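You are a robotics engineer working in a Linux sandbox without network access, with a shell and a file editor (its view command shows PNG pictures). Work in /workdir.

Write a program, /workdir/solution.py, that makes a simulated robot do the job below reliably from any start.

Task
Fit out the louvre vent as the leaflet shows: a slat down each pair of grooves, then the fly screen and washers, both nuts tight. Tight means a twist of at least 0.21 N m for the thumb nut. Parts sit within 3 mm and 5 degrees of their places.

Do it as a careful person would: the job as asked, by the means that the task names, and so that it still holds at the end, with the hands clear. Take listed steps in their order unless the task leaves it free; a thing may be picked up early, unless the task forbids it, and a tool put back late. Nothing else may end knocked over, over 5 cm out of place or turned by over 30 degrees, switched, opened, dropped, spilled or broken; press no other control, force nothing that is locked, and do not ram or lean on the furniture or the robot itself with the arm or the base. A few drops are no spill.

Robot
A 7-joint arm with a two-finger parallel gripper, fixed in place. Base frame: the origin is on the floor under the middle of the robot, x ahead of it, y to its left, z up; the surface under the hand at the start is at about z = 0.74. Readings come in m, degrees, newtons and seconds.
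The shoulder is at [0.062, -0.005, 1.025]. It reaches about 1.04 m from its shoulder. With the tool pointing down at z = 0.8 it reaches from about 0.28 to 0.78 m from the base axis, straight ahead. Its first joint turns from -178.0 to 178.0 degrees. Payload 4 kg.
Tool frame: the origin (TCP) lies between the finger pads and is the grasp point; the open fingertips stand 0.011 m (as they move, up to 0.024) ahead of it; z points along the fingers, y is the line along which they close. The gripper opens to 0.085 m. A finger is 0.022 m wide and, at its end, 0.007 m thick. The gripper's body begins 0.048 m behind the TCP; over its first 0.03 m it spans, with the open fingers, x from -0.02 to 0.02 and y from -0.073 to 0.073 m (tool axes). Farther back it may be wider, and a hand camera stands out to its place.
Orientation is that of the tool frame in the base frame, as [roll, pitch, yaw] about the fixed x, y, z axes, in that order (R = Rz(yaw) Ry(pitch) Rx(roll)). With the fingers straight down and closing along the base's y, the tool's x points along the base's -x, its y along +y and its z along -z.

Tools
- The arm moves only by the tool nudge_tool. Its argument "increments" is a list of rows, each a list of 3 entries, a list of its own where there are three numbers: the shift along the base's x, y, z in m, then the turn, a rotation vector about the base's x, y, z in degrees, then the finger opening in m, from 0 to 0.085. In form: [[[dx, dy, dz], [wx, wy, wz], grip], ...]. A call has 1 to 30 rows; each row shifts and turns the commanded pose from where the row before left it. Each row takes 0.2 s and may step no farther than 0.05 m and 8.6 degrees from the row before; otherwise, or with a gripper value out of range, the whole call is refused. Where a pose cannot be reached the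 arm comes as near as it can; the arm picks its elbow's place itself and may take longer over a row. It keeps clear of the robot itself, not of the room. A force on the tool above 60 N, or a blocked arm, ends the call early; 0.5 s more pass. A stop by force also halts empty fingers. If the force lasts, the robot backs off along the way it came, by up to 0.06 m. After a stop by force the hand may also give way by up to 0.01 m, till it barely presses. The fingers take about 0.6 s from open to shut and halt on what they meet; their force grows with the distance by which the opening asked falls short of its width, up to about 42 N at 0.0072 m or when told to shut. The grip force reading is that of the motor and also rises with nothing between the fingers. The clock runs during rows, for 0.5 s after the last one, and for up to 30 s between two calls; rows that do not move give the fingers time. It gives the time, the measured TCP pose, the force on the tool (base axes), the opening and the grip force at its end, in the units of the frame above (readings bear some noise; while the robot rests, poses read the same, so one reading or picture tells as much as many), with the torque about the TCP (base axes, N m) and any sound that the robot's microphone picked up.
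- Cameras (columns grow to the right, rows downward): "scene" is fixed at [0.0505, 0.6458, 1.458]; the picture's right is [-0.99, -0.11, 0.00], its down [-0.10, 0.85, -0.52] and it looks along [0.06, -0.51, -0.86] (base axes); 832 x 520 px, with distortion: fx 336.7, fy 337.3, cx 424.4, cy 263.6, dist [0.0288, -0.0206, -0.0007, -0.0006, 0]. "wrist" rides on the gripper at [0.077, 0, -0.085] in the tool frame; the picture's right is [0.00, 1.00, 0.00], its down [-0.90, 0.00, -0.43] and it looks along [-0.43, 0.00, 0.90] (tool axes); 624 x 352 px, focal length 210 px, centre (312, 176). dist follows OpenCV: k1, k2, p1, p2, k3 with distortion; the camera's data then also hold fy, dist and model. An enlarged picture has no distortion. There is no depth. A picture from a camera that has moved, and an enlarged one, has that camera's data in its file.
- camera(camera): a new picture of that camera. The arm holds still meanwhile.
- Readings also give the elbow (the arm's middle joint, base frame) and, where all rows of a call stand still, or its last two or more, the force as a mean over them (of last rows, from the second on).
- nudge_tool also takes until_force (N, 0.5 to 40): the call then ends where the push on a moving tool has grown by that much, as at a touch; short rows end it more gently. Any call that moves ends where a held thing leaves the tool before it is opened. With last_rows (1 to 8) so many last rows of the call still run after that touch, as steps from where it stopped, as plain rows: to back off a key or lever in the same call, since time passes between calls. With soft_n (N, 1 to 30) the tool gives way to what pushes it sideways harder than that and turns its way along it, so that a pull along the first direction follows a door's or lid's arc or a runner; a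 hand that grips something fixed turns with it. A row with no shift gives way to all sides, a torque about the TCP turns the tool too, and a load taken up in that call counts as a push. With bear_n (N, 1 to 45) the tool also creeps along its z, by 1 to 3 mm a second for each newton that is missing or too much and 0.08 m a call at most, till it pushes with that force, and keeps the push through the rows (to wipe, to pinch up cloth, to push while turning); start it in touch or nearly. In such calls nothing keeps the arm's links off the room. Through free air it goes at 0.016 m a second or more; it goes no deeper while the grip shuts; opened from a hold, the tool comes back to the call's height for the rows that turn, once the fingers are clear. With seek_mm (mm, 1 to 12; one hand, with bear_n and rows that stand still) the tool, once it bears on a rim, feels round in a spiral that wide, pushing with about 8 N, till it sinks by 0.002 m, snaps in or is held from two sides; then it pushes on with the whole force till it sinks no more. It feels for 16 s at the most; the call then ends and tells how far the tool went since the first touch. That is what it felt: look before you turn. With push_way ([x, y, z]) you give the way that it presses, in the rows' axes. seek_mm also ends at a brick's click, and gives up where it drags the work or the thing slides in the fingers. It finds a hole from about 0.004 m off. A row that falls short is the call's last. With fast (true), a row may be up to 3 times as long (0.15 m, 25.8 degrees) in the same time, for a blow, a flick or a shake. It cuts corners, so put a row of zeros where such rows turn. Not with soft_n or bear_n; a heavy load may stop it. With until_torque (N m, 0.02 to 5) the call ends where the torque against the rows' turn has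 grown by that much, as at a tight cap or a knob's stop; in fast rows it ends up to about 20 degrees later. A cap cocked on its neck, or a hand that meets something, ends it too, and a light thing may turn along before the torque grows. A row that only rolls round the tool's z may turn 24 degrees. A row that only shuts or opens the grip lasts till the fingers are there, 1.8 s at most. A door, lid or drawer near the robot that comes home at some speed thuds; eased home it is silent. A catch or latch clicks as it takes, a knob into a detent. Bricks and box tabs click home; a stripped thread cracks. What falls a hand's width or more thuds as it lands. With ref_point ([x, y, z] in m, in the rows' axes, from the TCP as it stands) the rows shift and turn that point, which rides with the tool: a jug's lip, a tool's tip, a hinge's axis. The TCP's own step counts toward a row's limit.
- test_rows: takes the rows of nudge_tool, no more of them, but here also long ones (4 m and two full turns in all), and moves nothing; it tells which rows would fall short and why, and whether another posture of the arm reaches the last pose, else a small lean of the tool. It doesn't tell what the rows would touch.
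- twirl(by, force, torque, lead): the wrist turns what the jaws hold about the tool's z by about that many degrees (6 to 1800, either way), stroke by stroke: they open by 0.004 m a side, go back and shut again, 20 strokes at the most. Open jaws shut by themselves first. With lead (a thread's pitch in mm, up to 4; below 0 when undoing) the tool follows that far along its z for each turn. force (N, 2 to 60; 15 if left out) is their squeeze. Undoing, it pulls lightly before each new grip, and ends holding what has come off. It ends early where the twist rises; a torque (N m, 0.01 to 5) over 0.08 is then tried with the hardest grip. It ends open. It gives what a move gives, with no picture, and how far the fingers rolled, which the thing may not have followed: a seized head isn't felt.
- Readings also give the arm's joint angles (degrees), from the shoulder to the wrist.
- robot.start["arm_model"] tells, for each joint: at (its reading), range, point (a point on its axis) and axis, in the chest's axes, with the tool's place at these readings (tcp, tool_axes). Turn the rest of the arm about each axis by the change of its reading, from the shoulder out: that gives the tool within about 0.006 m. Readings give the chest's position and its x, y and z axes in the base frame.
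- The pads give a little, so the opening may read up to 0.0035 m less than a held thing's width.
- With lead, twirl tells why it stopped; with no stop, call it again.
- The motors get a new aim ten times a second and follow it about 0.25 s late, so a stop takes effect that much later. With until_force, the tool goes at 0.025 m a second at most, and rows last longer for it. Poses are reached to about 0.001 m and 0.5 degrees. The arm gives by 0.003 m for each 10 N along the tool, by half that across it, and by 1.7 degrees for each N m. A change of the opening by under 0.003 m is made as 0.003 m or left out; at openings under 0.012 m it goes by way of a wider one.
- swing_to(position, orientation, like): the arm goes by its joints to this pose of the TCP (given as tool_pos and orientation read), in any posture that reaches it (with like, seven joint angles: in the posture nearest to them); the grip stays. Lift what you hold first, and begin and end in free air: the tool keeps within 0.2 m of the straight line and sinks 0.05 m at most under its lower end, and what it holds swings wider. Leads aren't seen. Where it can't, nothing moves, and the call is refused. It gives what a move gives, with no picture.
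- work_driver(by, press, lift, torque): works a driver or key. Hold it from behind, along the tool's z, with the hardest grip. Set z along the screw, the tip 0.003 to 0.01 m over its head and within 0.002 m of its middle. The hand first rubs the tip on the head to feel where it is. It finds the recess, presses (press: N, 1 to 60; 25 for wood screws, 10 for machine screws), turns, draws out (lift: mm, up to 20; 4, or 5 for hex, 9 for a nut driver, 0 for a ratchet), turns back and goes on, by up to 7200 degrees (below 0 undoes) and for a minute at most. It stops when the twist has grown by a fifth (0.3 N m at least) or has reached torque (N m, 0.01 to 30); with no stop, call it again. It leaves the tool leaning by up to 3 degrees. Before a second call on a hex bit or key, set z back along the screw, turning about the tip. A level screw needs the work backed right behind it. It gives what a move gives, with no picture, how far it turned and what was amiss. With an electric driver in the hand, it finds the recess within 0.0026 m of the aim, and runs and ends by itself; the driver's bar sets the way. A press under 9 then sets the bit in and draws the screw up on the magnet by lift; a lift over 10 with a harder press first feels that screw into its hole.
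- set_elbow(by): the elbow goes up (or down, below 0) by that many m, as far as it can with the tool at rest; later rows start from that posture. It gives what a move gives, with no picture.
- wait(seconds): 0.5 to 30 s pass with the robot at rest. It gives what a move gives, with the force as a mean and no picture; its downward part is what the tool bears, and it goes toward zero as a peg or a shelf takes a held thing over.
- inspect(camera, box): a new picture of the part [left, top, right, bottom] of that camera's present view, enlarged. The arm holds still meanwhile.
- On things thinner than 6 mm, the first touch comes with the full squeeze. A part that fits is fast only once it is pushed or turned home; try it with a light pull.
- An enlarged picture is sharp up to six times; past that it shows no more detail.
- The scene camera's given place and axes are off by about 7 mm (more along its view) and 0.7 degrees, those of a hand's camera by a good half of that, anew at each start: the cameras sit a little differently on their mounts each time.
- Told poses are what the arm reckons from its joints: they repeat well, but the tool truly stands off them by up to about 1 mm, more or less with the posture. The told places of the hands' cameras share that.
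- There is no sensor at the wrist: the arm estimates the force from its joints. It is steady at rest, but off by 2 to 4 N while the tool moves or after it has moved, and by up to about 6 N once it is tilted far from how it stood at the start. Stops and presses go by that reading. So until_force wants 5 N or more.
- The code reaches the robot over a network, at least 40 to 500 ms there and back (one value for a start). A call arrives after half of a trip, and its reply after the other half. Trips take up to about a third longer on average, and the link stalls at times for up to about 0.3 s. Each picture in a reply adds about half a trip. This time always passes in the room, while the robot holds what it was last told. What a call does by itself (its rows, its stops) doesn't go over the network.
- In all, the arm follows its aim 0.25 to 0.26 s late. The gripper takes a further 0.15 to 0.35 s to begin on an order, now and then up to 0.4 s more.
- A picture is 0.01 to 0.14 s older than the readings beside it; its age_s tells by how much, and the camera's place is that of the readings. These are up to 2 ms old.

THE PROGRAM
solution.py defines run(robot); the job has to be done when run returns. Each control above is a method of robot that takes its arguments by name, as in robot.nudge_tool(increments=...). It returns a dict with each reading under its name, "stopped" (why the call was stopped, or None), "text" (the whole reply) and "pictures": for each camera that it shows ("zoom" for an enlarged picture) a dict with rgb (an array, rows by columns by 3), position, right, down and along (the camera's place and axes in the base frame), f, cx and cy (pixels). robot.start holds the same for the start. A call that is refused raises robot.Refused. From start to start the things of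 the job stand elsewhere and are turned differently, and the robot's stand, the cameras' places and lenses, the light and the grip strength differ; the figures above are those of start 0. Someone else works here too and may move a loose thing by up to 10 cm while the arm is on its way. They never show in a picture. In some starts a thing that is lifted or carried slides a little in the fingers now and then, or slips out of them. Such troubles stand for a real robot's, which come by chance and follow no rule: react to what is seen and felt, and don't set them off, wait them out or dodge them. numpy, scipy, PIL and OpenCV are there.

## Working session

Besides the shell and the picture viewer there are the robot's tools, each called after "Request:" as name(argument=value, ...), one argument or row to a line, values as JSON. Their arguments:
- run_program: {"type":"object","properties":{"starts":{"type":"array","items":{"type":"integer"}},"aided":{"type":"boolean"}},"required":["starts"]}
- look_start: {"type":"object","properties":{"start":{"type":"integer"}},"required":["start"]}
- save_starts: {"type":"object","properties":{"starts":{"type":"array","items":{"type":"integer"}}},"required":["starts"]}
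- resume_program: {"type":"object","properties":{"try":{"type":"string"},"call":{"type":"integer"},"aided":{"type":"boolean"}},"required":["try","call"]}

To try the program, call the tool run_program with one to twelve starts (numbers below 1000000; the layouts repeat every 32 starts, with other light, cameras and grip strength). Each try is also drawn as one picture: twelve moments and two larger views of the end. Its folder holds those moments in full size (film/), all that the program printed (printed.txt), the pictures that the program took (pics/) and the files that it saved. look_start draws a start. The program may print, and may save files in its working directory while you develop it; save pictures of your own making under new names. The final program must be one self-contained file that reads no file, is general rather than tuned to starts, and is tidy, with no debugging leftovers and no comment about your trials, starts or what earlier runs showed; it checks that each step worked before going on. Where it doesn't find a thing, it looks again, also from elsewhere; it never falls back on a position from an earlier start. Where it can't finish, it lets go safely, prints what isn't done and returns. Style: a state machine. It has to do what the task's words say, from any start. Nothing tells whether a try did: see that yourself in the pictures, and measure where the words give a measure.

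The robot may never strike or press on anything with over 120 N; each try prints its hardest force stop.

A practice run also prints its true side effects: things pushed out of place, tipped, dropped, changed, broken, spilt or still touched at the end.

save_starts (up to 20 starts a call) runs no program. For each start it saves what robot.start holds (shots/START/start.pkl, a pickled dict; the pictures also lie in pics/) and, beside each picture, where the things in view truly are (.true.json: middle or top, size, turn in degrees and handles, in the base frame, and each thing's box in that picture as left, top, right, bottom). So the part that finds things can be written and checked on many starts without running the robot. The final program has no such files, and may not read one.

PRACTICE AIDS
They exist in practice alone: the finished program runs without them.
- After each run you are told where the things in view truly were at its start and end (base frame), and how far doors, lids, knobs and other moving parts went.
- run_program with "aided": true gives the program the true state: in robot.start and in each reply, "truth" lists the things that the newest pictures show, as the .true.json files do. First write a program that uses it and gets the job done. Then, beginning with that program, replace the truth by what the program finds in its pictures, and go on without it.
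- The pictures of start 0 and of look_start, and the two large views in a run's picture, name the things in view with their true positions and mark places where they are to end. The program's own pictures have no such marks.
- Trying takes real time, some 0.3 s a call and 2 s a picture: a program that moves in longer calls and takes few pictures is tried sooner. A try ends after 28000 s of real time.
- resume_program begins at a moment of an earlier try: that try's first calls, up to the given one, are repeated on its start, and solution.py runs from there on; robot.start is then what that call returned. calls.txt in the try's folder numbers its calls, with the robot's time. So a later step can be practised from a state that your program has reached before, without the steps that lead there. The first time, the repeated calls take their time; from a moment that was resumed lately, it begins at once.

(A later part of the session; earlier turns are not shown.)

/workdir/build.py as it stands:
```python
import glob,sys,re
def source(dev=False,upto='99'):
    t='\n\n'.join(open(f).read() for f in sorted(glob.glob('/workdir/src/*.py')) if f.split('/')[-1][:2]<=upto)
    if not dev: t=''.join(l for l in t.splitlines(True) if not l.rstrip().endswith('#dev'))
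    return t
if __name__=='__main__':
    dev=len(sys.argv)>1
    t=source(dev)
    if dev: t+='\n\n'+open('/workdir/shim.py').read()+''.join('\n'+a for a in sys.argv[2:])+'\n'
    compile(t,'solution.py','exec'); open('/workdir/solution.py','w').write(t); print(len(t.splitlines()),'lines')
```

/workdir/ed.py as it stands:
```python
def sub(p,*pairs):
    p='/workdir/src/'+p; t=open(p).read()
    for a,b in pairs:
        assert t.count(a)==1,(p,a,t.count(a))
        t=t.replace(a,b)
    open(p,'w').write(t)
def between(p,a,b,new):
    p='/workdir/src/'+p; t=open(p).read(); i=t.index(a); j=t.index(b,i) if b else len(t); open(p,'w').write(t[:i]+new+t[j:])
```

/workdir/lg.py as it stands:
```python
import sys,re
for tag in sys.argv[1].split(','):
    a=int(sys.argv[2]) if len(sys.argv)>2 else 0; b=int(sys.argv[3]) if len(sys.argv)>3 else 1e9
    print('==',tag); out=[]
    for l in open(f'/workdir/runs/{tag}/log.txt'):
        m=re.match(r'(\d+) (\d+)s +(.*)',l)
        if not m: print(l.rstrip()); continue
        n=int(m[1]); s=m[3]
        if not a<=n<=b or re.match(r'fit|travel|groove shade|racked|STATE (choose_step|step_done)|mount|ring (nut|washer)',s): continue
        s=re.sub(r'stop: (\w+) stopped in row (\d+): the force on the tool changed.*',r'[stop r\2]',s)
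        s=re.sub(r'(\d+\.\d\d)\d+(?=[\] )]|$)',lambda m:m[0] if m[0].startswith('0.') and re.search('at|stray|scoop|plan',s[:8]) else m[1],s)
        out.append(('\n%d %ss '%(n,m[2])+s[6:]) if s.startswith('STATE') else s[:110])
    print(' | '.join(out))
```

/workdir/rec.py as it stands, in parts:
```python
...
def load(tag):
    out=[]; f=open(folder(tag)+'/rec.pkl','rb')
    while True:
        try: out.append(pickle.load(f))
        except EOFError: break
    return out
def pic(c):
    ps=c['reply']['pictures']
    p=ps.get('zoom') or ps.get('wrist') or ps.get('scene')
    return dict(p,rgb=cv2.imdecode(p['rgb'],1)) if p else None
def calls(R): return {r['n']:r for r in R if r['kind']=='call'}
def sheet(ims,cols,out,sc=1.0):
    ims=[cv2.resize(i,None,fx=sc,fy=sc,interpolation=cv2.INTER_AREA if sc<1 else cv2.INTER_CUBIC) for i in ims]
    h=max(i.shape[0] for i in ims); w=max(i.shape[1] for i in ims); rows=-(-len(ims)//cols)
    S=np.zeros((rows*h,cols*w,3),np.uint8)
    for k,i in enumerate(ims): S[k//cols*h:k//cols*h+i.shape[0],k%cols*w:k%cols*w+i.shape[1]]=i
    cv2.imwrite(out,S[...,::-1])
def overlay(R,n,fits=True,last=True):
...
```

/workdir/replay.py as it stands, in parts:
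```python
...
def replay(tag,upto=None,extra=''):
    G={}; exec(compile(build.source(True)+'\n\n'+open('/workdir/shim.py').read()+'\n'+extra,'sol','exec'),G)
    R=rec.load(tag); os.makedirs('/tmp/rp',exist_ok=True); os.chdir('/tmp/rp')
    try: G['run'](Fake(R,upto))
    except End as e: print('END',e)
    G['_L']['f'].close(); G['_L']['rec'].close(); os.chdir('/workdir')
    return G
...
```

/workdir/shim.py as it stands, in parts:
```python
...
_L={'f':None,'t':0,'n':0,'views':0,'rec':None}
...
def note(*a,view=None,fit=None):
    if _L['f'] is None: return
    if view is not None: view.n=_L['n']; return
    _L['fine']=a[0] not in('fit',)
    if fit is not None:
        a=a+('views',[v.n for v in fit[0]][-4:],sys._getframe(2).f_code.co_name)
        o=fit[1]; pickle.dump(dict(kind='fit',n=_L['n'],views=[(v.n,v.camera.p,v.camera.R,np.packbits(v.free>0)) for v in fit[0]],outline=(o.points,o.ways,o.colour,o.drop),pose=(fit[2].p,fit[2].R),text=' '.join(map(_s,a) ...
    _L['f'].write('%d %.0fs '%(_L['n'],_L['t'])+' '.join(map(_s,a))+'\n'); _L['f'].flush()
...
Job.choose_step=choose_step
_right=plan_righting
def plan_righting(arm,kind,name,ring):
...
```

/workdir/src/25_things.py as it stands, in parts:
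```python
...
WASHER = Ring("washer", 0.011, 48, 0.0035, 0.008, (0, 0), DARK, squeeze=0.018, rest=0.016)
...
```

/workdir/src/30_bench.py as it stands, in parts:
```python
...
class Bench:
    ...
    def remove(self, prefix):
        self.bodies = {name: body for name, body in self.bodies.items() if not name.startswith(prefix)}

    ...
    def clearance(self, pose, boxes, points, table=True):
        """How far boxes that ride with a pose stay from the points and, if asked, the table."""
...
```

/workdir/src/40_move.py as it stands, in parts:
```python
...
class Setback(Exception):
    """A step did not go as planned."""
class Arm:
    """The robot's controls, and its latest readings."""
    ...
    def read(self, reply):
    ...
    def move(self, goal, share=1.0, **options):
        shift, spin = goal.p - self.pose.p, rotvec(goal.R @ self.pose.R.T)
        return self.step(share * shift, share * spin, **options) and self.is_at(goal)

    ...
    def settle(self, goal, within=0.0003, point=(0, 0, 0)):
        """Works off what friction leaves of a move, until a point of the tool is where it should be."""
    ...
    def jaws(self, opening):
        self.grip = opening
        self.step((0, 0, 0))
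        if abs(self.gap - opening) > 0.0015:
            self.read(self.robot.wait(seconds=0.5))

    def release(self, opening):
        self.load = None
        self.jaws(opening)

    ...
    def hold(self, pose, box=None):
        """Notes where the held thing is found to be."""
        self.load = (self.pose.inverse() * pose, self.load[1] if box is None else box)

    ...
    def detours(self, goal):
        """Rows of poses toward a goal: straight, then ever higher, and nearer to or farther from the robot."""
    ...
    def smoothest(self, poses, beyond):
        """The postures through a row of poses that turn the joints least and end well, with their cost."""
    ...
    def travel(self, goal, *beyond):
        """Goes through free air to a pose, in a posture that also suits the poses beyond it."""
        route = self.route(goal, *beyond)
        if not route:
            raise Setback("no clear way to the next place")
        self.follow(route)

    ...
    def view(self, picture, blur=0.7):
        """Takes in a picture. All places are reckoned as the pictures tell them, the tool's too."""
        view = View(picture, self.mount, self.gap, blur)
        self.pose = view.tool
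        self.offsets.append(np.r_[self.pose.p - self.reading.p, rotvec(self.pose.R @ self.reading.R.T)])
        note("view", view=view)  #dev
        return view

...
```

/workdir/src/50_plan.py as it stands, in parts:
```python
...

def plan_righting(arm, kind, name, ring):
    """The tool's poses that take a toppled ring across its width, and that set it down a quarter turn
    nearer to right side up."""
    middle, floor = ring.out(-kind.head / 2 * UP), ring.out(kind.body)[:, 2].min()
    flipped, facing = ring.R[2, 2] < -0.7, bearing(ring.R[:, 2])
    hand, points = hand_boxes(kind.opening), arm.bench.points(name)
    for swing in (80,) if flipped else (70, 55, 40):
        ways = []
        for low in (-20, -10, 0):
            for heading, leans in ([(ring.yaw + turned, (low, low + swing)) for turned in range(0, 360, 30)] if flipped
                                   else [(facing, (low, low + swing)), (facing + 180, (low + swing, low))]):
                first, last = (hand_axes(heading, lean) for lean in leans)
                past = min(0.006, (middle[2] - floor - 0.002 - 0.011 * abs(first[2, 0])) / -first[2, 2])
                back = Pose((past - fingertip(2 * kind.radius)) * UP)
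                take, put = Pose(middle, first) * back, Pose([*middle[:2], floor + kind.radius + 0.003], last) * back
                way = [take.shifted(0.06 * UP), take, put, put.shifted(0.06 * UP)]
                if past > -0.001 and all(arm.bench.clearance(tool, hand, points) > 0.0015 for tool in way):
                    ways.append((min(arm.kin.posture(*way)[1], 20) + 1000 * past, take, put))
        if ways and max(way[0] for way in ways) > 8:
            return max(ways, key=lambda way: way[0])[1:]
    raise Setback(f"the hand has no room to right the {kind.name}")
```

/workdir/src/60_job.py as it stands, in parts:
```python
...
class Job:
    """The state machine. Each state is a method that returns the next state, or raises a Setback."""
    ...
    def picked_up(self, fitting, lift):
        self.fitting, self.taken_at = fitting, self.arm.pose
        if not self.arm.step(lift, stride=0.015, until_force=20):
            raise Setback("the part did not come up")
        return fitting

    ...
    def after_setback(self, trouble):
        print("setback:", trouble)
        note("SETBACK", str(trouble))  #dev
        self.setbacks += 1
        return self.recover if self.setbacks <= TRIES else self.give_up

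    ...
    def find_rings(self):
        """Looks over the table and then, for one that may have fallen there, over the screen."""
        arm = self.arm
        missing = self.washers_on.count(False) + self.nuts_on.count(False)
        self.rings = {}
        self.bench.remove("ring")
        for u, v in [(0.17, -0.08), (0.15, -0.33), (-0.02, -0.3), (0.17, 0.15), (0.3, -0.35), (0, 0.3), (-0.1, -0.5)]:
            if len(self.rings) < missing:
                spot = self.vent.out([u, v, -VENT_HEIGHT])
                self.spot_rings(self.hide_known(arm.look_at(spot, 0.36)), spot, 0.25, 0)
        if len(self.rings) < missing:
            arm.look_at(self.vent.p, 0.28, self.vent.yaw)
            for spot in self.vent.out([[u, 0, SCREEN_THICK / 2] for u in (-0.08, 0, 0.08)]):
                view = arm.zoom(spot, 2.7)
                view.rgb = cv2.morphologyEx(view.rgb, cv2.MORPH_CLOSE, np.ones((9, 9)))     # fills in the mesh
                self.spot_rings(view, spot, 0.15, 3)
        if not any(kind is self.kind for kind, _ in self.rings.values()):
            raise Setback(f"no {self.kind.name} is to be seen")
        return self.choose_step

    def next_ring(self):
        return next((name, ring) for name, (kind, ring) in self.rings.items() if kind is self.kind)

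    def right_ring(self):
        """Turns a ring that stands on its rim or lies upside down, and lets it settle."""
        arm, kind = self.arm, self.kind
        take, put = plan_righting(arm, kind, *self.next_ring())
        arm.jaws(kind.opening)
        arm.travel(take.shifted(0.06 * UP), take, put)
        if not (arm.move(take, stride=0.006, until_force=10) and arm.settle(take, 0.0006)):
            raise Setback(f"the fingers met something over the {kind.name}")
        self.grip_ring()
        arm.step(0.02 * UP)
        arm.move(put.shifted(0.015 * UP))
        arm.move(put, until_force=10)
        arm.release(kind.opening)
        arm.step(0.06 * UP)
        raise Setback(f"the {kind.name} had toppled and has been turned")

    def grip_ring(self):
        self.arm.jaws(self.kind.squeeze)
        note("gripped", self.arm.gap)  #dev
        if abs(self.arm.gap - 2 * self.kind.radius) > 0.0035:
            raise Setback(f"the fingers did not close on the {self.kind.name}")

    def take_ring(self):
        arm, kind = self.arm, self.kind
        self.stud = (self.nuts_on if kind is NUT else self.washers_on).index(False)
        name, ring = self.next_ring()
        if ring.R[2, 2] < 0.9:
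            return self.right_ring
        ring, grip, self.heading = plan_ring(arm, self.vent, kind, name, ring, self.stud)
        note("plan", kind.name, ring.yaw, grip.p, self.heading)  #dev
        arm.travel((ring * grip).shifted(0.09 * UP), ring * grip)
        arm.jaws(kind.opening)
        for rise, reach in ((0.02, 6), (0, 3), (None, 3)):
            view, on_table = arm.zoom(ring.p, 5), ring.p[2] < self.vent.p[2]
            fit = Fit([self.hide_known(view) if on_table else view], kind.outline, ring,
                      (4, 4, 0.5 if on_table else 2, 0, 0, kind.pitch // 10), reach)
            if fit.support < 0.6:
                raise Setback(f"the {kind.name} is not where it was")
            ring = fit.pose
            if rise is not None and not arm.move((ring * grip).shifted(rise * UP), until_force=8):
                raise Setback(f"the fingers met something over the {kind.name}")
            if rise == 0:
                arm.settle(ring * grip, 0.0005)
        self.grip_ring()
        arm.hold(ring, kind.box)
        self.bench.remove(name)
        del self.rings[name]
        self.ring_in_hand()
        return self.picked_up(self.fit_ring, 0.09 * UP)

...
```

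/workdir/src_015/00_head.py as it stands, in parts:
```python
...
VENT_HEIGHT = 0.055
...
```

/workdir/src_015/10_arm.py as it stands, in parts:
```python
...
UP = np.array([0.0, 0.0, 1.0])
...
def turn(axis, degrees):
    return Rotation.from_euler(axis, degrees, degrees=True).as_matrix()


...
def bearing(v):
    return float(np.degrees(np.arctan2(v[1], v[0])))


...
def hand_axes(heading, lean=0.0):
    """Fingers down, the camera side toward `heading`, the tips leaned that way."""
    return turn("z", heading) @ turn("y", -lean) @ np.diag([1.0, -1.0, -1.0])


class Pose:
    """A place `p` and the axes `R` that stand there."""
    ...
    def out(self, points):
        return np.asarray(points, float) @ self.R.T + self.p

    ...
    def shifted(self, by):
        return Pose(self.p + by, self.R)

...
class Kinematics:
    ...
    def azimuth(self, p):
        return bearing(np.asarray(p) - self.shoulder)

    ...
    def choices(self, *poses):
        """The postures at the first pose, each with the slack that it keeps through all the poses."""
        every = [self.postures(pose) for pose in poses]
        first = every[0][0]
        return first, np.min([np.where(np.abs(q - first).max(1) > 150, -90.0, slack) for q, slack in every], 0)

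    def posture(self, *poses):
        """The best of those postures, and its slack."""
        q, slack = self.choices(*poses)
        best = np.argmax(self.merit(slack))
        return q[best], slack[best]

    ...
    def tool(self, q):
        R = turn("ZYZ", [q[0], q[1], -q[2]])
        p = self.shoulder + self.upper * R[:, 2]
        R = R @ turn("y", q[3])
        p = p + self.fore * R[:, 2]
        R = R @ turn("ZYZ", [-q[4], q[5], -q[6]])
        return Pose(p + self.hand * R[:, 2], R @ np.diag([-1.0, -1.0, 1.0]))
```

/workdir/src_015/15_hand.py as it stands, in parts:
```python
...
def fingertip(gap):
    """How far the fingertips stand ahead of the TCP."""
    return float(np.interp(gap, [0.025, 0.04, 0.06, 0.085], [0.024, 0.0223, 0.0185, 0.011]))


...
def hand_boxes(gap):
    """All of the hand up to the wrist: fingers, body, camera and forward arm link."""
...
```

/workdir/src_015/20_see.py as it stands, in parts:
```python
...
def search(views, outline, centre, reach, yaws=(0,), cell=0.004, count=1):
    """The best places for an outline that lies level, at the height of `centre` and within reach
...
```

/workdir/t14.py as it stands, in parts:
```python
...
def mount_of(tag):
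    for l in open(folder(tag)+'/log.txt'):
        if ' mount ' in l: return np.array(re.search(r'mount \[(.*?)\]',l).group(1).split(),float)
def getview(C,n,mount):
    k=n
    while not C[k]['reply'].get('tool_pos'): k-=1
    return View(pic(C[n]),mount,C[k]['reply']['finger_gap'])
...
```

```bash
cd /workdir && grep -E " ring (washer|nut)|SETBACK|gripped|STATE (take|right)" runs/019_start3/log.txt | awk '$1>90' | grep -vE " ring (washer|nut) 0\.[0-3]|ring nut 1.00" | cut -c1-130; cat > /tmp/v.py <<'E'
import sys; sys.path.insert(0,'/workdir')
from t14 import *
ims=[]
for tag,c in (('019_start14',(.59,.1)),('019_start3',(.491,.201))):
    R=load(tag); C=calls(R); m=mount_of(tag)
    ns=[n for n in C if C[n]['name']=='inspect' and 500<pic(C[n])['f']<620][:3]; print(ns)
    for n in ns[1:]:
        v=getview(C,n,m); v.rgb=cv2.morphologyEx(v.rgb,cv2.MORPH_CLOSE,np.ones((9,9)))
        print(n,[(round(float(s),2),p.p[:2].round(3)) for s,p in search([v],WASHER.disc,np.r_[c,.807],.15,cell=.002,count=4)])
    ims+=[overlay(R,n,False),v.rgb.astype(np.uint8)]
sheet(ims,2,'/workdir/v1.png',1)
E
python /tmp/v.py
```

```text
99 172s gripped 0.0200
105 184s SETBACK slipped (test)
132 215s ring washer 0.8962 95 [0.7569 -0.0866 0.7481] [0.0000 0.0000 1.00]
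159 244s ring washer 0.9619 101 [0.4907 0.1993 0.8069] [0.0000 0.0000 1.00]
161 244s STATE take_ring
172 269s gripped 0.0200
192 300s STATE take_ring
207 327s gripped 0.0208
212 340s SETBACK slipped (test)
214 343s SETBACK no place to look from
265 413s ring nut 0.4024 66 [0.4810 0.2617 0.8181] [0.3017 0.9534 -0.0000]
270 413s ring washer 0.4202 50 [0.5052 0.2074 0.8082] [-0.9797 0.2006 0.0000]
271 413s SETBACK no washer is to be seen
326 479s SETBACK no washer is to be seen
372 542s ring washer 0.5630 67 [0.3618 0.1687 0.8127] [0.9769 -0.2135 0.0000]
379 542s ring washer 0.9174 100 [0.5155 0.2003 0.8073] [0.0000 0.0000 1.00]
380 542s ring washer 0.4622 55 [0.5454 0.0596 0.7999] [-0.4268 0.9043 0.0000]
380 542s STATE take_ring
389 565s gripped 0.0203
402 586s STATE take_ring
418 611s gripped 0.0301
423 623s SETBACK slipped (test)
439 646s STATE take_ring
449 664s gripped 0.0301
[132, 135, 139]
135 [(0.53, array([ 0.594, -0.046])), (0.46, array([0.608, 0.066])), (0.45, array([ 0.582, -0.046])), (0.44, array([ 0.556, -0.046]))]
139 [(0.53, array([0.632, 0.066])), (0.5, array([0.606, 0.066])), (0.49, array([0.632, 0.152])), (0.47, array([ 0.624, -0.044]))]
[153, 156, 160]
156 [(0.6, array([0.491, 0.199])), (0.49, array([0.411, 0.159])), (0.48, array([0.471, 0.155])), (0.43, array([0.459, 0.157]))]
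160 [(0.6, array([0.491, 0.199])), (0.49, array([0.473, 0.153])), (0.49, array([0.517, 0.057])), (0.43, array([0.477, 0.055]))]
```

View /workdir/v1.png

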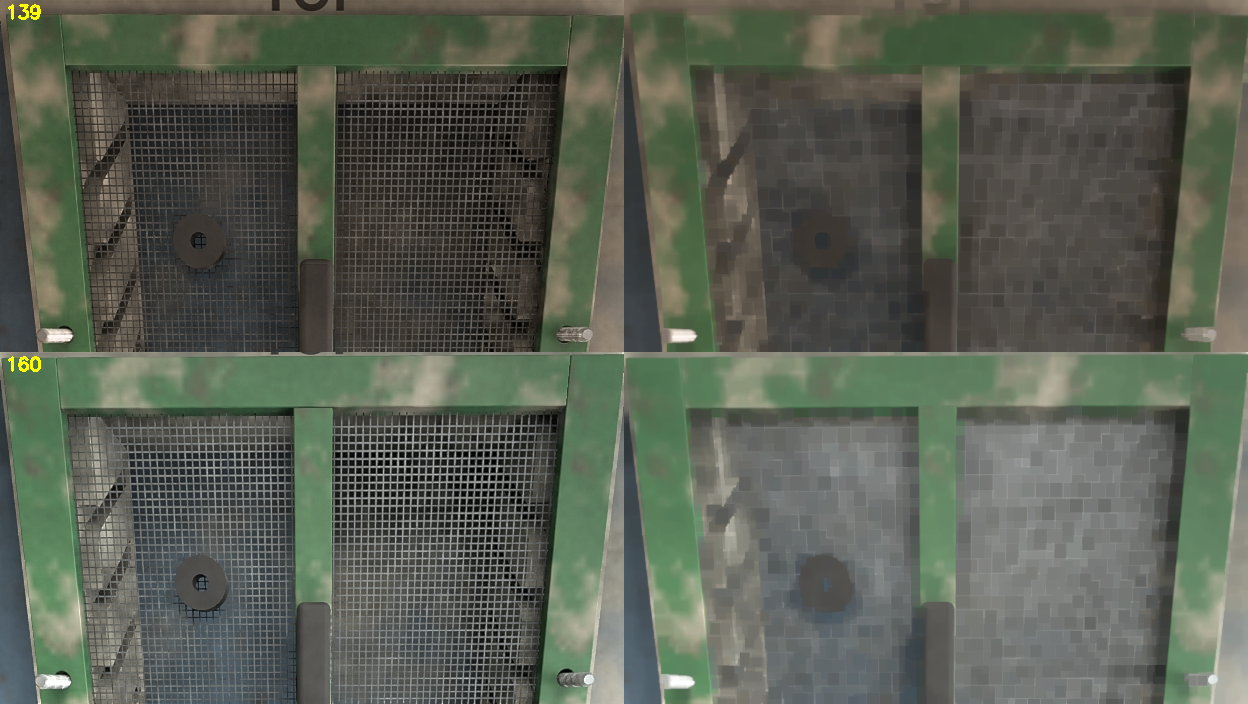

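```bash
cd /workdir && cat > /tmp/v.py <<'E'
import sys; sys.path.insert(0,'/workdir')
from t14 import *
for tag,c in (('019_start14',(.59,.1)),('019_start3',(.491,.201))):
    R=load(tag); C=calls(R); m=mount_of(tag)
    ns=[n for n in C if C[n]['name']=='inspect' and 500<pic(C[n])['f']<620][:3]
    for n in ns[1:]:
      for k in (2,4):
        v=getview(C,n,m); hi,lo=(cv2.morphologyEx(v.rgb,o,np.ones((9,9))) for o in (cv2.MORPH_CLOSE,cv2.MORPH_OPEN)); v.rgb=hi+k*(hi-lo)
        print(n,k,[(round(float(s),2),p.p[:2].round(3)) for s,p in search([v],WASHER.disc,np.r_[c,.807],.15,cell=.002,count=3)])
for n in range(206,222):
    r=C[n]['reply']; print(n,C[n]['name'],r.get('tool_pos'),r.get('orientation'),r.get('joint angles'))
E
python /tmp/v.py; awk '$1>=212 && $1<=220' runs/019_start3/log.txt | cut -c1-140
```

```text
135 2 [(0.69, array([ 0.596, -0.046])), (0.67, array([0.59, 0.1 ])), (0.6, array([0.492, 0.162]))]
135 4 [(0.79, array([0.59, 0.1 ])), (0.71, array([ 0.596, -0.046])), (0.66, array([0.492, 0.052]))]
139 2 [(0.67, array([0.59, 0.1 ])), (0.67, array([ 0.604, -0.044])), (0.66, array([0.634, 0.054]))]
139 4 [(0.78, array([0.592, 0.1  ])), (0.75, array([0.634, 0.052])), (0.7, array([ 0.604, -0.044]))]
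156 2 [(0.82, array([0.491, 0.199])), (0.6, array([0.383, 0.263])), (0.6, array([0.461, 0.263]))]
156 4 [(0.87, array([0.491, 0.199])), (0.68, array([0.461, 0.263])), (0.64, array([0.509, 0.153]))]
160 2 [(0.83, array([0.491, 0.199])), (0.66, array([0.509, 0.153])), (0.61, array([0.473, 0.153]))]
160 4 [(0.88, array([0.491, 0.199])), (0.71, array([0.509, 0.153])), (0.68, array([0.461, 0.263]))]
206 nudge_tool [0.49, 0.1988, 0.8246] [-180.0, 0.0, 90.2] [23.2, 37.4, -2.2, 98.5, 2.0, 44.2, 63.8]
207 wait [0.4901, 0.1988, 0.8246] [-180.0, 0.0, 90.2] [23.2, 37.4, -2.2, 98.5, 2.0, 44.2, 63.8]
208 inspect None None None
209 nudge_tool [0.4906, 0.1985, 0.9154] [179.9, 0.0, 90.2] [23.7, 29.5, -1.4, 92.4, 0.9, 58.0, 64.9]
210 nudge_tool [0.4907, 0.1994, 0.9145] [115.0, 0.4, 89.8] [98.6, 60.1, 71.2, 145.0, -0.8, -35.5, 25.7]
211 nudge_tool [0.4902, 0.1986, 0.8391] [114.9, 0.2, 90.0] [80.5, 61.2, 37.5, 143.8, -33.0, -54.0, 49.0]
212 nudge_tool [0.4903, 0.1982, 0.8391] [115.0, 0.2, 89.9] [80.4, 61.1, 37.6, 143.8, -32.9, -53.9, 49.0]
213 nudge_tool [0.4902, 0.1985, 0.8694] [115.1, 0.1, 90.0] [82.0, 54.7, 40.9, 144.8, -31.7, -50.4, 53.2]
214 nudge_tool [0.4902, 0.199, 0.8992] [115.1, 0.2, 90.0] [82.9, 47.5, 42.5, 145.0, -33.2, -47.2, 60.5]
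215 nudge_tool [0.4895, 0.1985, 0.9291] [115.1, 0.2, 90.0] [86.3, 41.3, 47.2, 144.7, -34.1, -42.4, 66.6]
216 nudge_tool [0.4896, 0.1984, 0.9289] [115.0, 0.2, 89.9] [86.3, 41.4, 47.1, 144.7, -34.2, -42.4, 66.5]
217 swing_to [0.4891, 0.1919, 0.9477] [124.2, 1.0, 75.9] [105.8, 51.0, 81.2, 130.9, -60.6, 4.1, 89.0]
218 swing_to [0.4885, 0.1849, 0.9668] [133.7, 1.8, 62.7] [103.1, 54.5, 90.9, 116.6, -31.4, 33.8, 56.8]
219 swing_to [0.4866, 0.1637, 1.0237] [161.2, 5.9, 23.8] [62.0, 32.1, 49.8, 80.2, -4.6, 81.1, 9.4]
220 swing_to [0.4851, 0.1498, 1.0606] [-179.9, 8.5, 0.1] [17.5, 25.6, 0.0, 71.3, -2.6, 91.2, -17.3]
221 camera None None None
212 340s SETBACK slipped (test)
212 340s DROP at [0.4910 0.1987 0.8392] lifted [0.0003 -0.0007 0.0146] fit_ring
212 340s STATE recover
214 343s STATE find_vent
214 343s SETBACK no place to look from
214 343s STATE recover
216 346s STATE find_vent
220 360s travel [0.4849 0.1503 1.06] q [18 26 0 71 -3 91 -18] legs 4 off 0
```

```bash
cd /workdir && cat > /tmp/e.py <<'E'
import sys; sys.path.insert(0,'/workdir')
from ed import *
sub('60_job.py',('''                view.rgb = cv2.morphologyEx(view.rgb, cv2.MORPH_CLOSE, np.ones((9, 9)))     # fills in the mesh
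''','''                high, low = (cv2.morphologyEx(view.rgb, way, np.ones((9, 9))) for way in (cv2.MORPH_CLOSE, cv2.MORPH_OPEN))
                view.rgb = high + 5 * (high - low)     # the mesh turns bright, and what is smooth stays as it is
'''))
t=open('/workdir/shim.py').read(); t=t[:t.index('_right=plan_righting')]
t+='''_take=Job.take_ring
def take_ring(job):
    T=_L.get('topple',{}); k=job.kind
    if T.get(k.name):
        T[k.name]-=1; name,ring=job.next_ring(); job.rings[name]=(k,ring*Pose(-k.head*UP,turn('x',180))); job.setbacks=0
        return job.right_ring
    return _take(job)
Job.take_ring=take_ring
'''
open('/workdir/shim.py','w').write(t)
E
python /tmp/e.py; python build.py dev "_L['skip']=1" "_L['max_lifts']=4" "TRIES=5" "_L['topple']={'washer':1,'nut':2}"
```

```text
1944 lines
```

Request:
run_program(
  starts=[14,3],
  aided=true,
)

```text
start 14: the program ran to its end; ended at 333 s after 250 calls; force stops 0; side effects: none; picture: runs/020_start14/film.png
truly, at the start (base frame, m): louvre slat middle [0.401, 0.33, 0.775], turned -82.0 degrees; louvre slat middle [0.447, 0.337, 0.775], turned -82.0 degrees; louvre slat middle [0.493, 0.343, 0.775], turned -82.0 degrees; louvre slat middle [0.538, 0.349, 0.775], turned -82.0 degrees; louvre slat middle [0.584, 0.355, 0.775], turned -82.0 degrees; louvre slat middle [0.629, 0.362, 0.775], turned -82.0 degrees; fly screen middle [0.546, -0.313, 0.755], turned 103.0 degrees; rubber washer middle [0.762, 0.115, 0.744], turned -72.0 degrees; rubber washer middle [0.769, -0.236, 0.744], turned 154.0 degrees; thumb nut middle [0.784, -0.303, 0.748], turned -165.0 degrees; thumb nut middle [0.778, -0.088, 0.748], turned -113.0 degrees; slat rack middle [0.515, 0.346, 0.753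], turned -82.0 degrees
truly, at the end (base frame, m): louvre slat middle [0.401, 0.33, 0.775], turned -82.0 degrees; louvre slat middle [0.447, 0.337, 0.775], turned -82.0 degrees; louvre slat middle [0.493, 0.343, 0.775], turned -82.0 degrees; louvre slat middle [0.538, 0.349, 0.775], turned -82.0 degrees; louvre slat middle [0.584, 0.355, 0.775], turned -82.0 degrees; louvre slat middle [0.629, 0.362, 0.775], turned -82.0 degrees; fly screen middle [0.55, 0.05, 0.81], turned 90.0 degrees; rubber washer middle [0.55, 0.164, 0.807], turned 24.0 degrees; rubber washer middle [0.551, -0.064, 0.807], turned -74.0 degrees; thumb nut middle [0.55, 0.164, 0.825], turned 135.0 degrees; louvre frame middle [0.55, 0.05, 0.782], turned -90.0 degrees; slat rack middle [0.515, 0.346, 0.753], turned -82.0 degrees; leaflet middle [0.916, 0.076, 0.873], turned -91.0 degrees
setback: the hand has no room to right the washer
setback: the hand has no room to right the nut
setback: the hand has no room to right the nut

start 3: the program ran to its end; ended at 432 s after 264 calls; force stops 0; side effects: none; picture: runs/020_start3/film.png
truly, at the start (base frame, m): louvre slat middle [0.345, 0.493, 0.775], turned -97.0 degrees; louvre slat middle [0.391, 0.487, 0.775], turned -97.0 degrees; louvre slat middle [0.437, 0.482, 0.775], turned -97.0 degrees; louvre slat middle [0.482, 0.476, 0.775], turned -97.0 degrees; louvre slat middle [0.528, 0.471, 0.775], turned -97.0 degrees; louvre slat middle [0.574, 0.465, 0.775], turned -97.0 degrees; fly screen middle [0.436, -0.137, 0.755], turned -92.0 degrees; rubber washer middle [0.757, -0.087, 0.744], turned 150.0 degrees; rubber washer middle [0.604, -0.092, 0.744], turned -78.0 degrees; thumb nut middle [0.716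, -0.231, 0.748], turned -160.0 degrees; thumb nut middle [0.608, -0.245, 0.748], turned -163.0 degrees; louvre frame middle [0.45, 0.15, 0.782], turned -90.0 degrees
truly, at the end (base frame, m): louvre slat middle [0.345, 0.493, 0.775], turned -97.0 degrees; louvre slat middle [0.391, 0.487, 0.775], turned -97.0 degrees; louvre slat middle [0.437, 0.482, 0.775], turned -97.0 degrees; louvre slat middle [0.482, 0.476, 0.775], turned -97.0 degrees; louvre slat middle [0.528, 0.471, 0.775], turned -97.0 degrees; louvre slat middle [0.574, 0.465, 0.775], turned -97.0 degrees; fly screen middle [0.45, 0.151, 0.81], turned -90.0 degrees; rubber washer middle [0.45, 0.037, 0.807], turned -119.0 degrees; rubber washer middle [0.45, 0.263, 0.807], turned -37.0 degrees; thumb nut middle [0.45, 0.264, 0.825], turned 135.0 degrees; thumb nut middle [0.608, -0.245, 0.748], turned -163.0 degrees; louvre frame middle [0.45, 0.15, 0.782], turned -90.0 degrees; slat rack middle [0.46, 0.479, 0.753], turned -97.0 degrees; leaflet middle [0.794, 0.26, 0.873], turned -84.0 degrees
setback: the washer had toppled and has been turned
setback: the washer had toppled and has been turned
setback: the hand has no room to right the nut
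setback: the hand has no room to right the nut
```

```bash
cd /workdir && cat > /tmp/e.py <<'E'
import sys; sys.path.insert(0,'/workdir')
from ed import *
between('50_plan.py','def plan_righting(',None,'''def plan_righting(arm, vent, kind, name, ring):
    """The tool's poses that take a toppled ring across its width, and that set it down beside the vent,
    nearly a quarter turn closer to right side up."""
    middle, tip = ring.out(-kind.head / 2 * UP), fingertip(2 * kind.radius)
    depth = min(0.009, middle[2] - ring.out(kind.body)[:, 2].min() - 0.002)     # of the pads' lowest corner
    hand, points = hand_boxes(kind.opening), arm.bench.points(name)

    def fits(tool, room):
        way = tool.shifted(0.06 * UP), tool
        return arm.kin.posture(*way)[1] > 8 and all(arm.bench.clearance(pose, hand, points, False) > room for pose in way)

    if ring.R[2, 2] < -0.7:
        swings, ways = (80,), list(itertools.product(ring.yaw + np.arange(0, 360, kind.pitch), (1, -1)))
    else:
        swings, ways = (70, 55, 40), [(bearing(ring.R[:, 2]), 1), (bearing(-ring.R[:, 2]), -1)]
    for swing, lean, (heading, sense) in itertools.product(swings, range(-20, 61, 10), ways):
        axes, last = hand_axes(heading, lean), lean + sense * swing
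        inset = depth / np.abs(axes[2]).sum()
        grip = Pose([np.sign(lean) * (0.011 - inset), 0, inset - tip])
        take = Pose(middle, axes) * grip
        if -20 <= last <= 60 and fits(take, 0.002):
            sunk = -np.min(grip.out([[-0.011, 0, tip], [0.011, 0, tip]]) @ hand_axes(0, last)[2])
            for v, u, turned in itertools.product((-0.26, -0.32), (0, 0.06, -0.04), (0, 45, -45, 90, -90)):
                spot = vent.out([u, v, max(kind.radius, sunk) + 0.003 - VENT_HEIGHT])
                put = Pose(spot, hand_axes(arm.kin.azimuth(spot) + turned, last)) * grip
                if fits(put, 0.03):
                    return take, put
    raise Setback(f"the hand has no room to right the {kind.name}")
''')
between('60_job.py','    def right_ring(self):','    def grip_ring(self):','''    def right_ring(self):
        """Turns a ring that stands on its rim or lies upside down, and lets it settle."""
        arm, kind = self.arm, self.kind
        name, ring = self.next_ring()
        take, self.put = plan_righting(arm, self.vent, kind, name, ring)
        arm.jaws(kind.opening)
        arm.travel(take.shifted(0.06 * UP), take)
        if not (arm.move(take, stride=0.006, until_force=10) and arm.settle(take, 0.0006)):
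            raise Setback(f"the fingers met something over the {kind.name}")
        self.grip_ring(name, ring)
        return self.picked_up(self.set_ring_down, 0.05 * UP)

    def set_ring_down(self):
        arm = self.arm
        arm.travel(self.put.shifted(0.05 * UP), self.put)
        arm.move(self.put, until_force=10)
        arm.release(self.kind.opening)
        return self.recover

''')
between('60_job.py','    def grip_ring(self):','    def take_ring(self):','''    def grip_ring(self, name, ring):
        arm, kind = self.arm, self.kind
        arm.jaws(kind.squeeze)
        note("gripped", arm.gap)  #dev
        if abs(arm.gap - 2 * kind.radius) > 0.0035:
            raise Setback(f"the fingers did not close on the {kind.name}")
        arm.hold(ring, kind.box)
        self.bench.remove(name)
        del self.rings[name]

''')
sub('60_job.py',('''        self.grip_ring()
        arm.hold(ring, kind.box)
        self.bench.remove(name)
        del self.rings[name]
''','''        self.grip_ring(name, ring)
'''),('''        arm.release(self.kind.opening)
        return self.recover
''','''        arm.release(self.kind.opening)
        return self.after_setback(f"the {self.kind.name} had toppled, and has been turned")
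'''))
E
python /tmp/e.py; python build.py dev "_L['skip']=1" "_L['max_lifts']=10" "TRIES=5" "_L['topple']={'washer':1,'nut':2}"
```

```text
1955 lines
```

Request:
run_program(
  starts=[14,3],
  aided=true,
)

```text
start 14: the program ran to its end; ended at 856 s after 340 calls; force stops 0; side effects: none; picture: runs/021_start14/film.png
truly, at the start (base frame, m): louvre slat middle [0.401, 0.33, 0.775], turned -82.0 degrees; louvre slat middle [0.447, 0.337, 0.775], turned -82.0 degrees; louvre slat middle [0.493, 0.343, 0.775], turned -82.0 degrees; louvre slat middle [0.538, 0.349, 0.775], turned -82.0 degrees; louvre slat middle [0.584, 0.355, 0.775], turned -82.0 degrees; louvre slat middle [0.629, 0.362, 0.775], turned -82.0 degrees; fly screen middle [0.546, -0.313, 0.755], turned 103.0 degrees; rubber washer middle [0.762, 0.115, 0.744], turned -72.0 degrees; rubber washer middle [0.769, -0.236, 0.744], turned 154.0 degrees; thumb nut middle [0.784, -0.303, 0.748], turned -165.0 degrees; thumb nut middle [0.778, -0.088, 0.748], turned -113.0 degrees; slat rack middle [0.515, 0.346, 0.753], turned -82.0 degrees
truly, at the end (base frame, m): louvre slat middle [0.401, 0.33, 0.775], turned -82.0 degrees; louvre slat middle [0.447, 0.337, 0.775], turned -82.0 degrees; louvre slat middle [0.493, 0.343, 0.775], turned -82.0 degrees; louvre slat middle [0.538, 0.349, 0.775], turned -82.0 degrees; louvre slat middle [0.584, 0.355, 0.775], turned -82.0 degrees; louvre slat middle [0.629, 0.362, 0.775], turned -82.0 degrees; fly screen middle [0.55, 0.049, 0.81], turned 90.0 degrees; rubber washer middle [0.55, 0.163, 0.807], turned -25.0 degrees; rubber washer middle [0.55, -0.063, 0.807], turned -85.0 degrees; thumb nut middle [0.55, 0.164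, 0.819], turned 113.0 degrees; thumb nut middle [0.55, -0.064, 0.819], turned 55.0 degrees; louvre frame middle [0.55, 0.05, 0.782], turned -90.0 degrees; slat rack middle [0.515, 0.346, 0.753], turned -82.0 degrees
setback: the washer had toppled, and has been turned
setback: the fingers did not close on the nut
setback: the nut had toppled, and has been turned
setback: the nut had toppled, and has been turned
done: six slats, the fly screen and both washers are in place, and both nuts are tight

start 3: the program ran to its end; ended at 199 s after 106 calls; force stops 0; side effects: none; picture: runs/021_start3/film.png
truly, at the start (base frame, m): louvre slat middle [0.345, 0.493, 0.775], turned -97.0 degrees; louvre slat middle [0.391, 0.487, 0.775], turned -97.0 degrees; louvre slat middle [0.437, 0.482, 0.775], turned -97.0 degrees; louvre slat middle [0.482, 0.476, 0.775], turned -97.0 degrees; louvre slat middle [0.528, 0.471, 0.775], turned -97.0 degrees; louvre slat middle [0.574, 0.465, 0.775], turned -97.0 degrees; fly screen middle [0.436, -0.137, 0.755], turned -92.0 degrees; rubber washer middle [0.757, -0.087, 0.744], turned 150.0 degrees; rubber washer middle [0.604, -0.092, 0.744], turned -78.0 degrees; thumb nut middle [0.716, -0.231, 0.748], turned -160.0 degrees; thumb nut middle [0.608, -0.245, 0.748], turned -163.0 degrees; louvre frame middle [0.45, 0.15, 0.782], turned -90.0 degrees
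truly, at the end (base frame, m): louvre slat middle [0.345, 0.493, 0.775], turned -97.0 degrees; louvre slat middle [0.391, 0.487, 0.775], turned -97.0 degrees; louvre slat middle [0.437, 0.482, 0.775], turned -97.0 degrees; louvre slat middle [0.482, 0.476, 0.775], turned -97.0 degrees; louvre slat middle [0.528, 0.471, 0.775], turned -97.0 degrees; louvre slat middle [0.574, 0.465, 0.775], turned -97.0 degrees; fly screen middle [0.451, 0.151, 0.81], turned -90.0 degrees; rubber washer middle [0.757, -0.087, 0.744], turned 150.0 degrees; rubber washer middle [0.604, -0.092, 0.744], turned -76.0 degrees; thumb nut middle [0.716, -0.231, 0.748], turned -160.0 degrees; thumb nut middle [0.608, -0.245, 0.748], turned -163.0 degrees; louvre frame middle [0.45, 0.15, 0.782], turned -90.0 degrees; leaflet middle [0.794, 0.26, 0.873], turned -84.0 degrees
setback: no clear way to the next place
setback: no clear way to the next place
setback: no clear way to the next place
setback: no clear way to the next place
setback: no clear way to the next place
setback: no clear way to the next place
not done: left washer, left nut, tightening the left nut, right washer, right nut, tightening the right nut
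```

```bash
cd /workdir && python lg.py 021_start14 60 250 | cut -c1-170 | grep -v "recover\|find_vent"; grep -E " ring (washer|nut) (0\.[5-9])" runs/021_start14/log.txt | cut -c1-120 | tail -12;  cat > /tmp/v.py <<'E'
import sys; sys.path.insert(0,'/workdir')
from rec import *
R=load('021_start3'); C=calls(R)
for n in range(80,107):
    r=C[n]['reply']
    if r.get('tool_pos'): print(n,C[n]['name'],r.get('tool_pos'),r.get('orientation'),r.get('joint angles'))
E
python /tmp/v.py | sed -n '2,9p'
```

```text
== 021_start14

67 115s take_ring | 
67 115s right_ring | gripped 0.02 | 
81 139s set_ring_down | SETBACK the washer had toppled, and has been turned | 
95 168s find_rings | 
107 175s take_ring | plan washer -30.00 [0.0000 0.0000 0.0180] -90.14 | gripped 0.02 | ring moved [-0.66 0.03 0.60] [-0.00 0.25 0.00] 0.93 | 
121 194s fit_ring | ring moved [-0.20 0.02 -0.25] [-0.00 0.24 0.00] 0.93 | enter [0.00 0.00] [0.07 -0.08 -7.49] [1.40 -2.30 1.90] | down [0.07 0.11 -0.29] [1.70 -2.70 3.7
137 213s check_ring | ring height washer [0.53 0.05 -0.00] 0.78 | 
138 213s take_ring | plan washer -30.00 [-0.0002 0.0000 0.0193] 89.76 | gripped 0.02 | ring moved [-0.33 0.19 -0.48] [0.00 0.81 -0.00] 0.90 | 
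154 235s fit_ring | ring moved [-0.29 -0.01 -0.51] [0.00 0.27 0.00] 0.96 | enter [0.00 0.00] [-0.07 0.47 -7.23] [1.20 -2.80 3.20] | down [-0.03 0.02 -0.42] [2.10 -1.50 1.
171 256s check_ring | ring height washer [0.77 -0.23 -0.10] 0.91 | 
172 256s take_ring | 
172 256s right_ring | gripped 0.00 | SETBACK the fingers did not close on the nut | 
186 278s find_rings | 
193 284s take_ring | 
193 284s right_ring | gripped 0.02 | 
202 302s set_ring_down | SETBACK the nut had toppled, and has been turned | 
215 330s find_rings | 
224 336s take_ring | plan nut -30.20 [-0.0009 0.0000 0.0116] -90.12 | gripped 0.03 | ring moved [-0.21 0.28 0.34] [0.00 -0.18 0.13] 1.00 | 
235 353s fit_ring | ring moved [0.00 0.01 0.05] [-0.00 0.00 -0.00] 0.97 | enter [0.00 0.00] [-0.31 0.09 -7.72] [2.00 -1.30 2.90] | down [-0.31 0.09 0.28] [1.80 -1.40 2.70
61 110s ring washer 0.7982 87 [0.7628 0.1145 0.7487] [0.0000 0.0000 1.00]
67 115s ring washer 0.8866 86 [0.7689 -0.2361 0.7487] [0.0000 0.0000 1.00]
98 171s ring nut 0.9907 107 [0.7776 -0.0879 0.7572] [0.0000 0.0000 1.0000]
106 175s ring washer 0.9550 106 [0.5321 -0.2113 0.7492] [0.0000 0.0000 1.00]
107 175s ring washer 0.9010 91 [0.7688 -0.2364 0.7492] [0.0000 0.0000 1.00]
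218 333s ring nut 0.6265 104 [0.5419 -0.2121 0.7562] [-0.9280 -0.3727 -0.0000]
224 336s ring nut 0.7651 127 [0.5424 -0.2136 0.7562] [-0.9289 -0.3705 -0.0000]
291 625s ring nut 0.9833 118 [0.5475 -0.2087 0.7570] [0.0000 0.0000 1.00]
81 nudge_tool [0.4079, 0.1508, 1.0309] [179.9, -11.3, 0.2] [22.8, 4.3, -5.0, 106.2, 6.5, 59.6, -30.4]
82 swing_to [0.3912, 0.1507, 1.0574] [-179.9, -11.6, 0.1] [23.4, 0.9, -5.6, 104.8, 6.2, 64.2, -31.1]
85 nudge_tool [0.4068, 0.1507, 1.0313] [-180.0, -11.4, 0.1] [22.8, 4.0, -5.2, 106.5, 6.6, 59.6, -30.6]
86 nudge_tool [0.4068, 0.1505, 1.0316] [-180.0, -11.5, 0.1] [22.7, 3.9, -5.2, 106.5, 6.6, 59.5, -30.6]
87 swing_to [0.3909, 0.1509, 1.0572] [-179.9, -11.6, 0.1] [23.3, 0.9, -5.8, 104.8, 6.2, 64.2, -31.1]
90 nudge_tool [0.4071, 0.1501, 1.0312] [-180.0, -11.4, 0.1] [22.6, 4.1, -5.2, 106.4, 6.5, 59.6, -30.5]
91 nudge_tool [0.4067, 0.1507, 1.0315] [-180.0, -11.5, 0.1] [22.6, 3.9, -5.3, 106.5, 6.6, 59.5, -30.6]
92 swing_to [0.3909, 0.1511, 1.0577] [-179.9, -11.6, 0.1] [23.2, 0.9, -5.9, 104.7, 6.2, 64.3, -31.2]
```

```bash
cd /workdir && awk '$1>=58 && $1<=92' runs/021_start3/log.txt | grep -v " fit " | cut -c1-140 | tail -32; cat > /tmp/v.py <<'E'
import sys; sys.path.insert(0,'/workdir')
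from rec import *
R=load('021_start14'); C=calls(R)
for n in range(172,184):
    r=C[n]['reply']
    if r.get('tool_pos'): print(n,C[n]['name'],r.get('tool_pos'),r.get('orientation'),r['finger_gap'],[(t['centre'],t.get('tilt')) for t in r.get('truth',[]) if t['name']=='thumb nut'])
E
python /tmp/v.py
```

```text
63 129s ring nut 1.00 100 [0.6082 -0.2437 0.7558] [0.0000 0.0000 1.00]
64 129s ring washer 0.9189 102 [0.7566 -0.0867 0.7478] [0.0000 0.0000 1.00]
65 129s ring washer 0.0420 5 [0.7097 -0.2066 0.7508] [-0.9925 -0.1219 0.0000]
66 129s ring washer 0.0641 5 [0.6072 -0.2196 0.7478] [0.0000 0.0000 1.00]
66 129s STATE choose_step
66 129s STATE take_ring
66 129s STATE right_ring
68 138s travel [0.6029 -0.0915 0.8281] q [-8 60 0 52 3 88 7] legs 1 off 1
73 146s gripped 0.0203
74 148s STATE set_ring_down
74 148s SETBACK no clear way to the next place
74 148s STATE recover
76 152s STATE find_vent
77 156s travel [0.3924 0.1507 1.06] q [29 1 0 105 6 64 -31] legs 1 off 5
79 156s STATE choose_step
79 156s STATE set_ring_down
79 156s SETBACK no clear way to the next place
79 156s STATE recover
81 160s STATE find_vent
82 162s travel [0.3913 0.1507 1.06] q [29 1 0 105 6 64 -31] legs 1 off 5
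84 162s STATE choose_step
84 162s STATE set_ring_down
84 162s SETBACK no clear way to the next place
84 162s STATE recover
86 166s STATE find_vent
87 168s travel [0.3913 0.1507 1.06] q [29 1 0 105 6 64 -31] legs 1 off 5
89 168s STATE choose_step
89 168s STATE set_ring_down
89 168s SETBACK no clear way to the next place
89 168s STATE recover
91 173s STATE find_vent
92 174s travel [0.3912 0.1507 1.06] q [29 1 0 105 6 64 -31] legs 1 off 6
173 nudge_tool [0.55, -0.0646, 0.8714] [179.6, -9.5, 90.2] 0.0444 [([0.784, -0.303, 0.748], 0), ([0.778, -0.088, 0.748], 0)]
174 swing_to [0.6425, -0.0739, 0.8856] [-180.0, 2.2, 99.1] 0.0444 [([0.784, -0.303, 0.748], 0), ([0.778, -0.088, 0.748], 0)]
175 swing_to [0.7775, -0.0885, 0.8337] [-179.8, 20.0, 112.0] 0.0444 [([0.784, -0.303, 0.748], 0), ([0.778, -0.088, 0.748], 0)]
176 nudge_tool [0.7782, -0.0894, 0.7739] [-179.9, 20.0, 111.9] 0.0444 [([0.784, -0.303, 0.748], 0), ([0.724, -0.135, 0.748], 0)]
177 nudge_tool [0.7782, -0.0893, 0.7742] [-179.9, 20.0, 112.0] 0.0444 [([0.784, -0.303, 0.748], 0), ([0.724, -0.135, 0.748], 0)]
178 nudge_tool [0.777, -0.0889, 0.7734] [179.6, 19.7, 111.8] 0.0444 [([0.784, -0.303, 0.748], 0), ([0.724, -0.135, 0.748], 0)]
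179 nudge_tool [0.7771, -0.0887, 0.7741] [179.8, 20.4, 111.9] 0.0444 [([0.784, -0.303, 0.748], 0), ([0.724, -0.135, 0.748], 0)]
180 nudge_tool [0.777, -0.0887, 0.7741] [179.8, 20.4, 111.9] 0.0 [([0.784, -0.303, 0.748], 0), ([0.724, -0.135, 0.748], 0)]
181 nudge_tool [0.7771, -0.0894, 0.8038] [179.8, 20.4, 111.9] 0.0 [([0.784, -0.303, 0.748], 0), ([0.724, -0.135, 0.748], 0)]
182 nudge_tool [0.7773, -0.0891, 0.9006] [179.8, 20.0, 112.0] 0.0 [([0.784, -0.303, 0.748], 0), ([0.724, -0.135, 0.748], 0)]
183 swing_to [0.6191, -0.0116, 0.9875] [179.9, 2.4, 49.8] 0.0 [([0.784, -0.303, 0.748], 0), ([0.724, -0.135, 0.748], 0)]
```

```bash
cd /workdir && cat > /tmp/v.py <<'E'
import sys; sys.path.insert(0,'/workdir')
from replay import *
G=replay('021_start3',76,"""_L['skip']=1;_L['topple']={'washer':1,'nut':2}
_t=Arm.travel
def travel(arm,goal,*beyond):
    try: _t(arm,goal,*beyond)
    except Setback:
        np.set_printoptions(precision=3,suppress=True,linewidth=150)
        print('goal',goal.p,goal.R[:,2],goal.R[:,0],arm.joints); q,s=arm.kin.choices(goal,*beyond); print(np.c_[q,s][s>2].round())
        pts=arm.bench.points(); print('rooms',[arm.clearance(p,pts) for p in (arm.pose,goal)])
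        print([round(arm.smoothest(p[1:],beyond)[0],1) for p in arm.detours(goal)])
        raise
Arm.travel=travel
""")
E
python /tmp/v.py
```

```text
goal [ 0.43  -0.121  0.814] [ 0.755  0.425 -0.5  ] [0.436 0.245 0.866] [-8.7 60.1 -1.3 53.3  3.9 86.1  6.9]
[[ -97.   68.  -50.  136. -100.   14. -161.    9.]
 [ -91.   62.  -40.  136.  -96.   25. -166.    9.]
 [ -84.   58.  -30.  136.  -95.   35. -167.    8.]
 [ -77.   55.  -20.  136.  -94.   44. -168.    7.]
 [ -69.   53.  -10.  136.  -94.   52. -169.    6.]
 [ -62.   53.    0.  136.  -94.   60. -170.    5.]
 [ -54.   53.   10.  136.  -94.   68. -171.    4.]
 [ -47.   55.   20.  136.  -94.   77. -171.    4.]
 [ -39.   58.   30.  136.  -94.   86. -172.    3.]
 [ -32.   62.   40.  136.  -95.   95. -173.    2.]]
rooms [np.float32(0.05), np.float32(0.05)]
[np.float64(inf), np.float64(inf), np.float64(inf), np.float64(inf), np.float64(inf), np.float64(inf), np.float64(inf), np.float64(inf), np.float64(inf), np.float64(inf), np.float64(inf), np.float64(inf), np.float64(inf), np.float64(inf), np.float64(inf), np.float64(inf), np.float64(inf), np.float64(inf), np.float64(inf), np.float64(inf), np.float64(inf), np.float64(inf), np.float64(inf), np.float64(inf), np.float64(inf), np.float64(inf), np.float64(inf), np.float64(inf), np.float64(inf), np.float64(inf), np.float64(inf), np.float64(inf), np.float64(inf), np.float64(inf), np.float64(inf), np.float64(inf)]
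setback: no clear way to the next place
END upto
```

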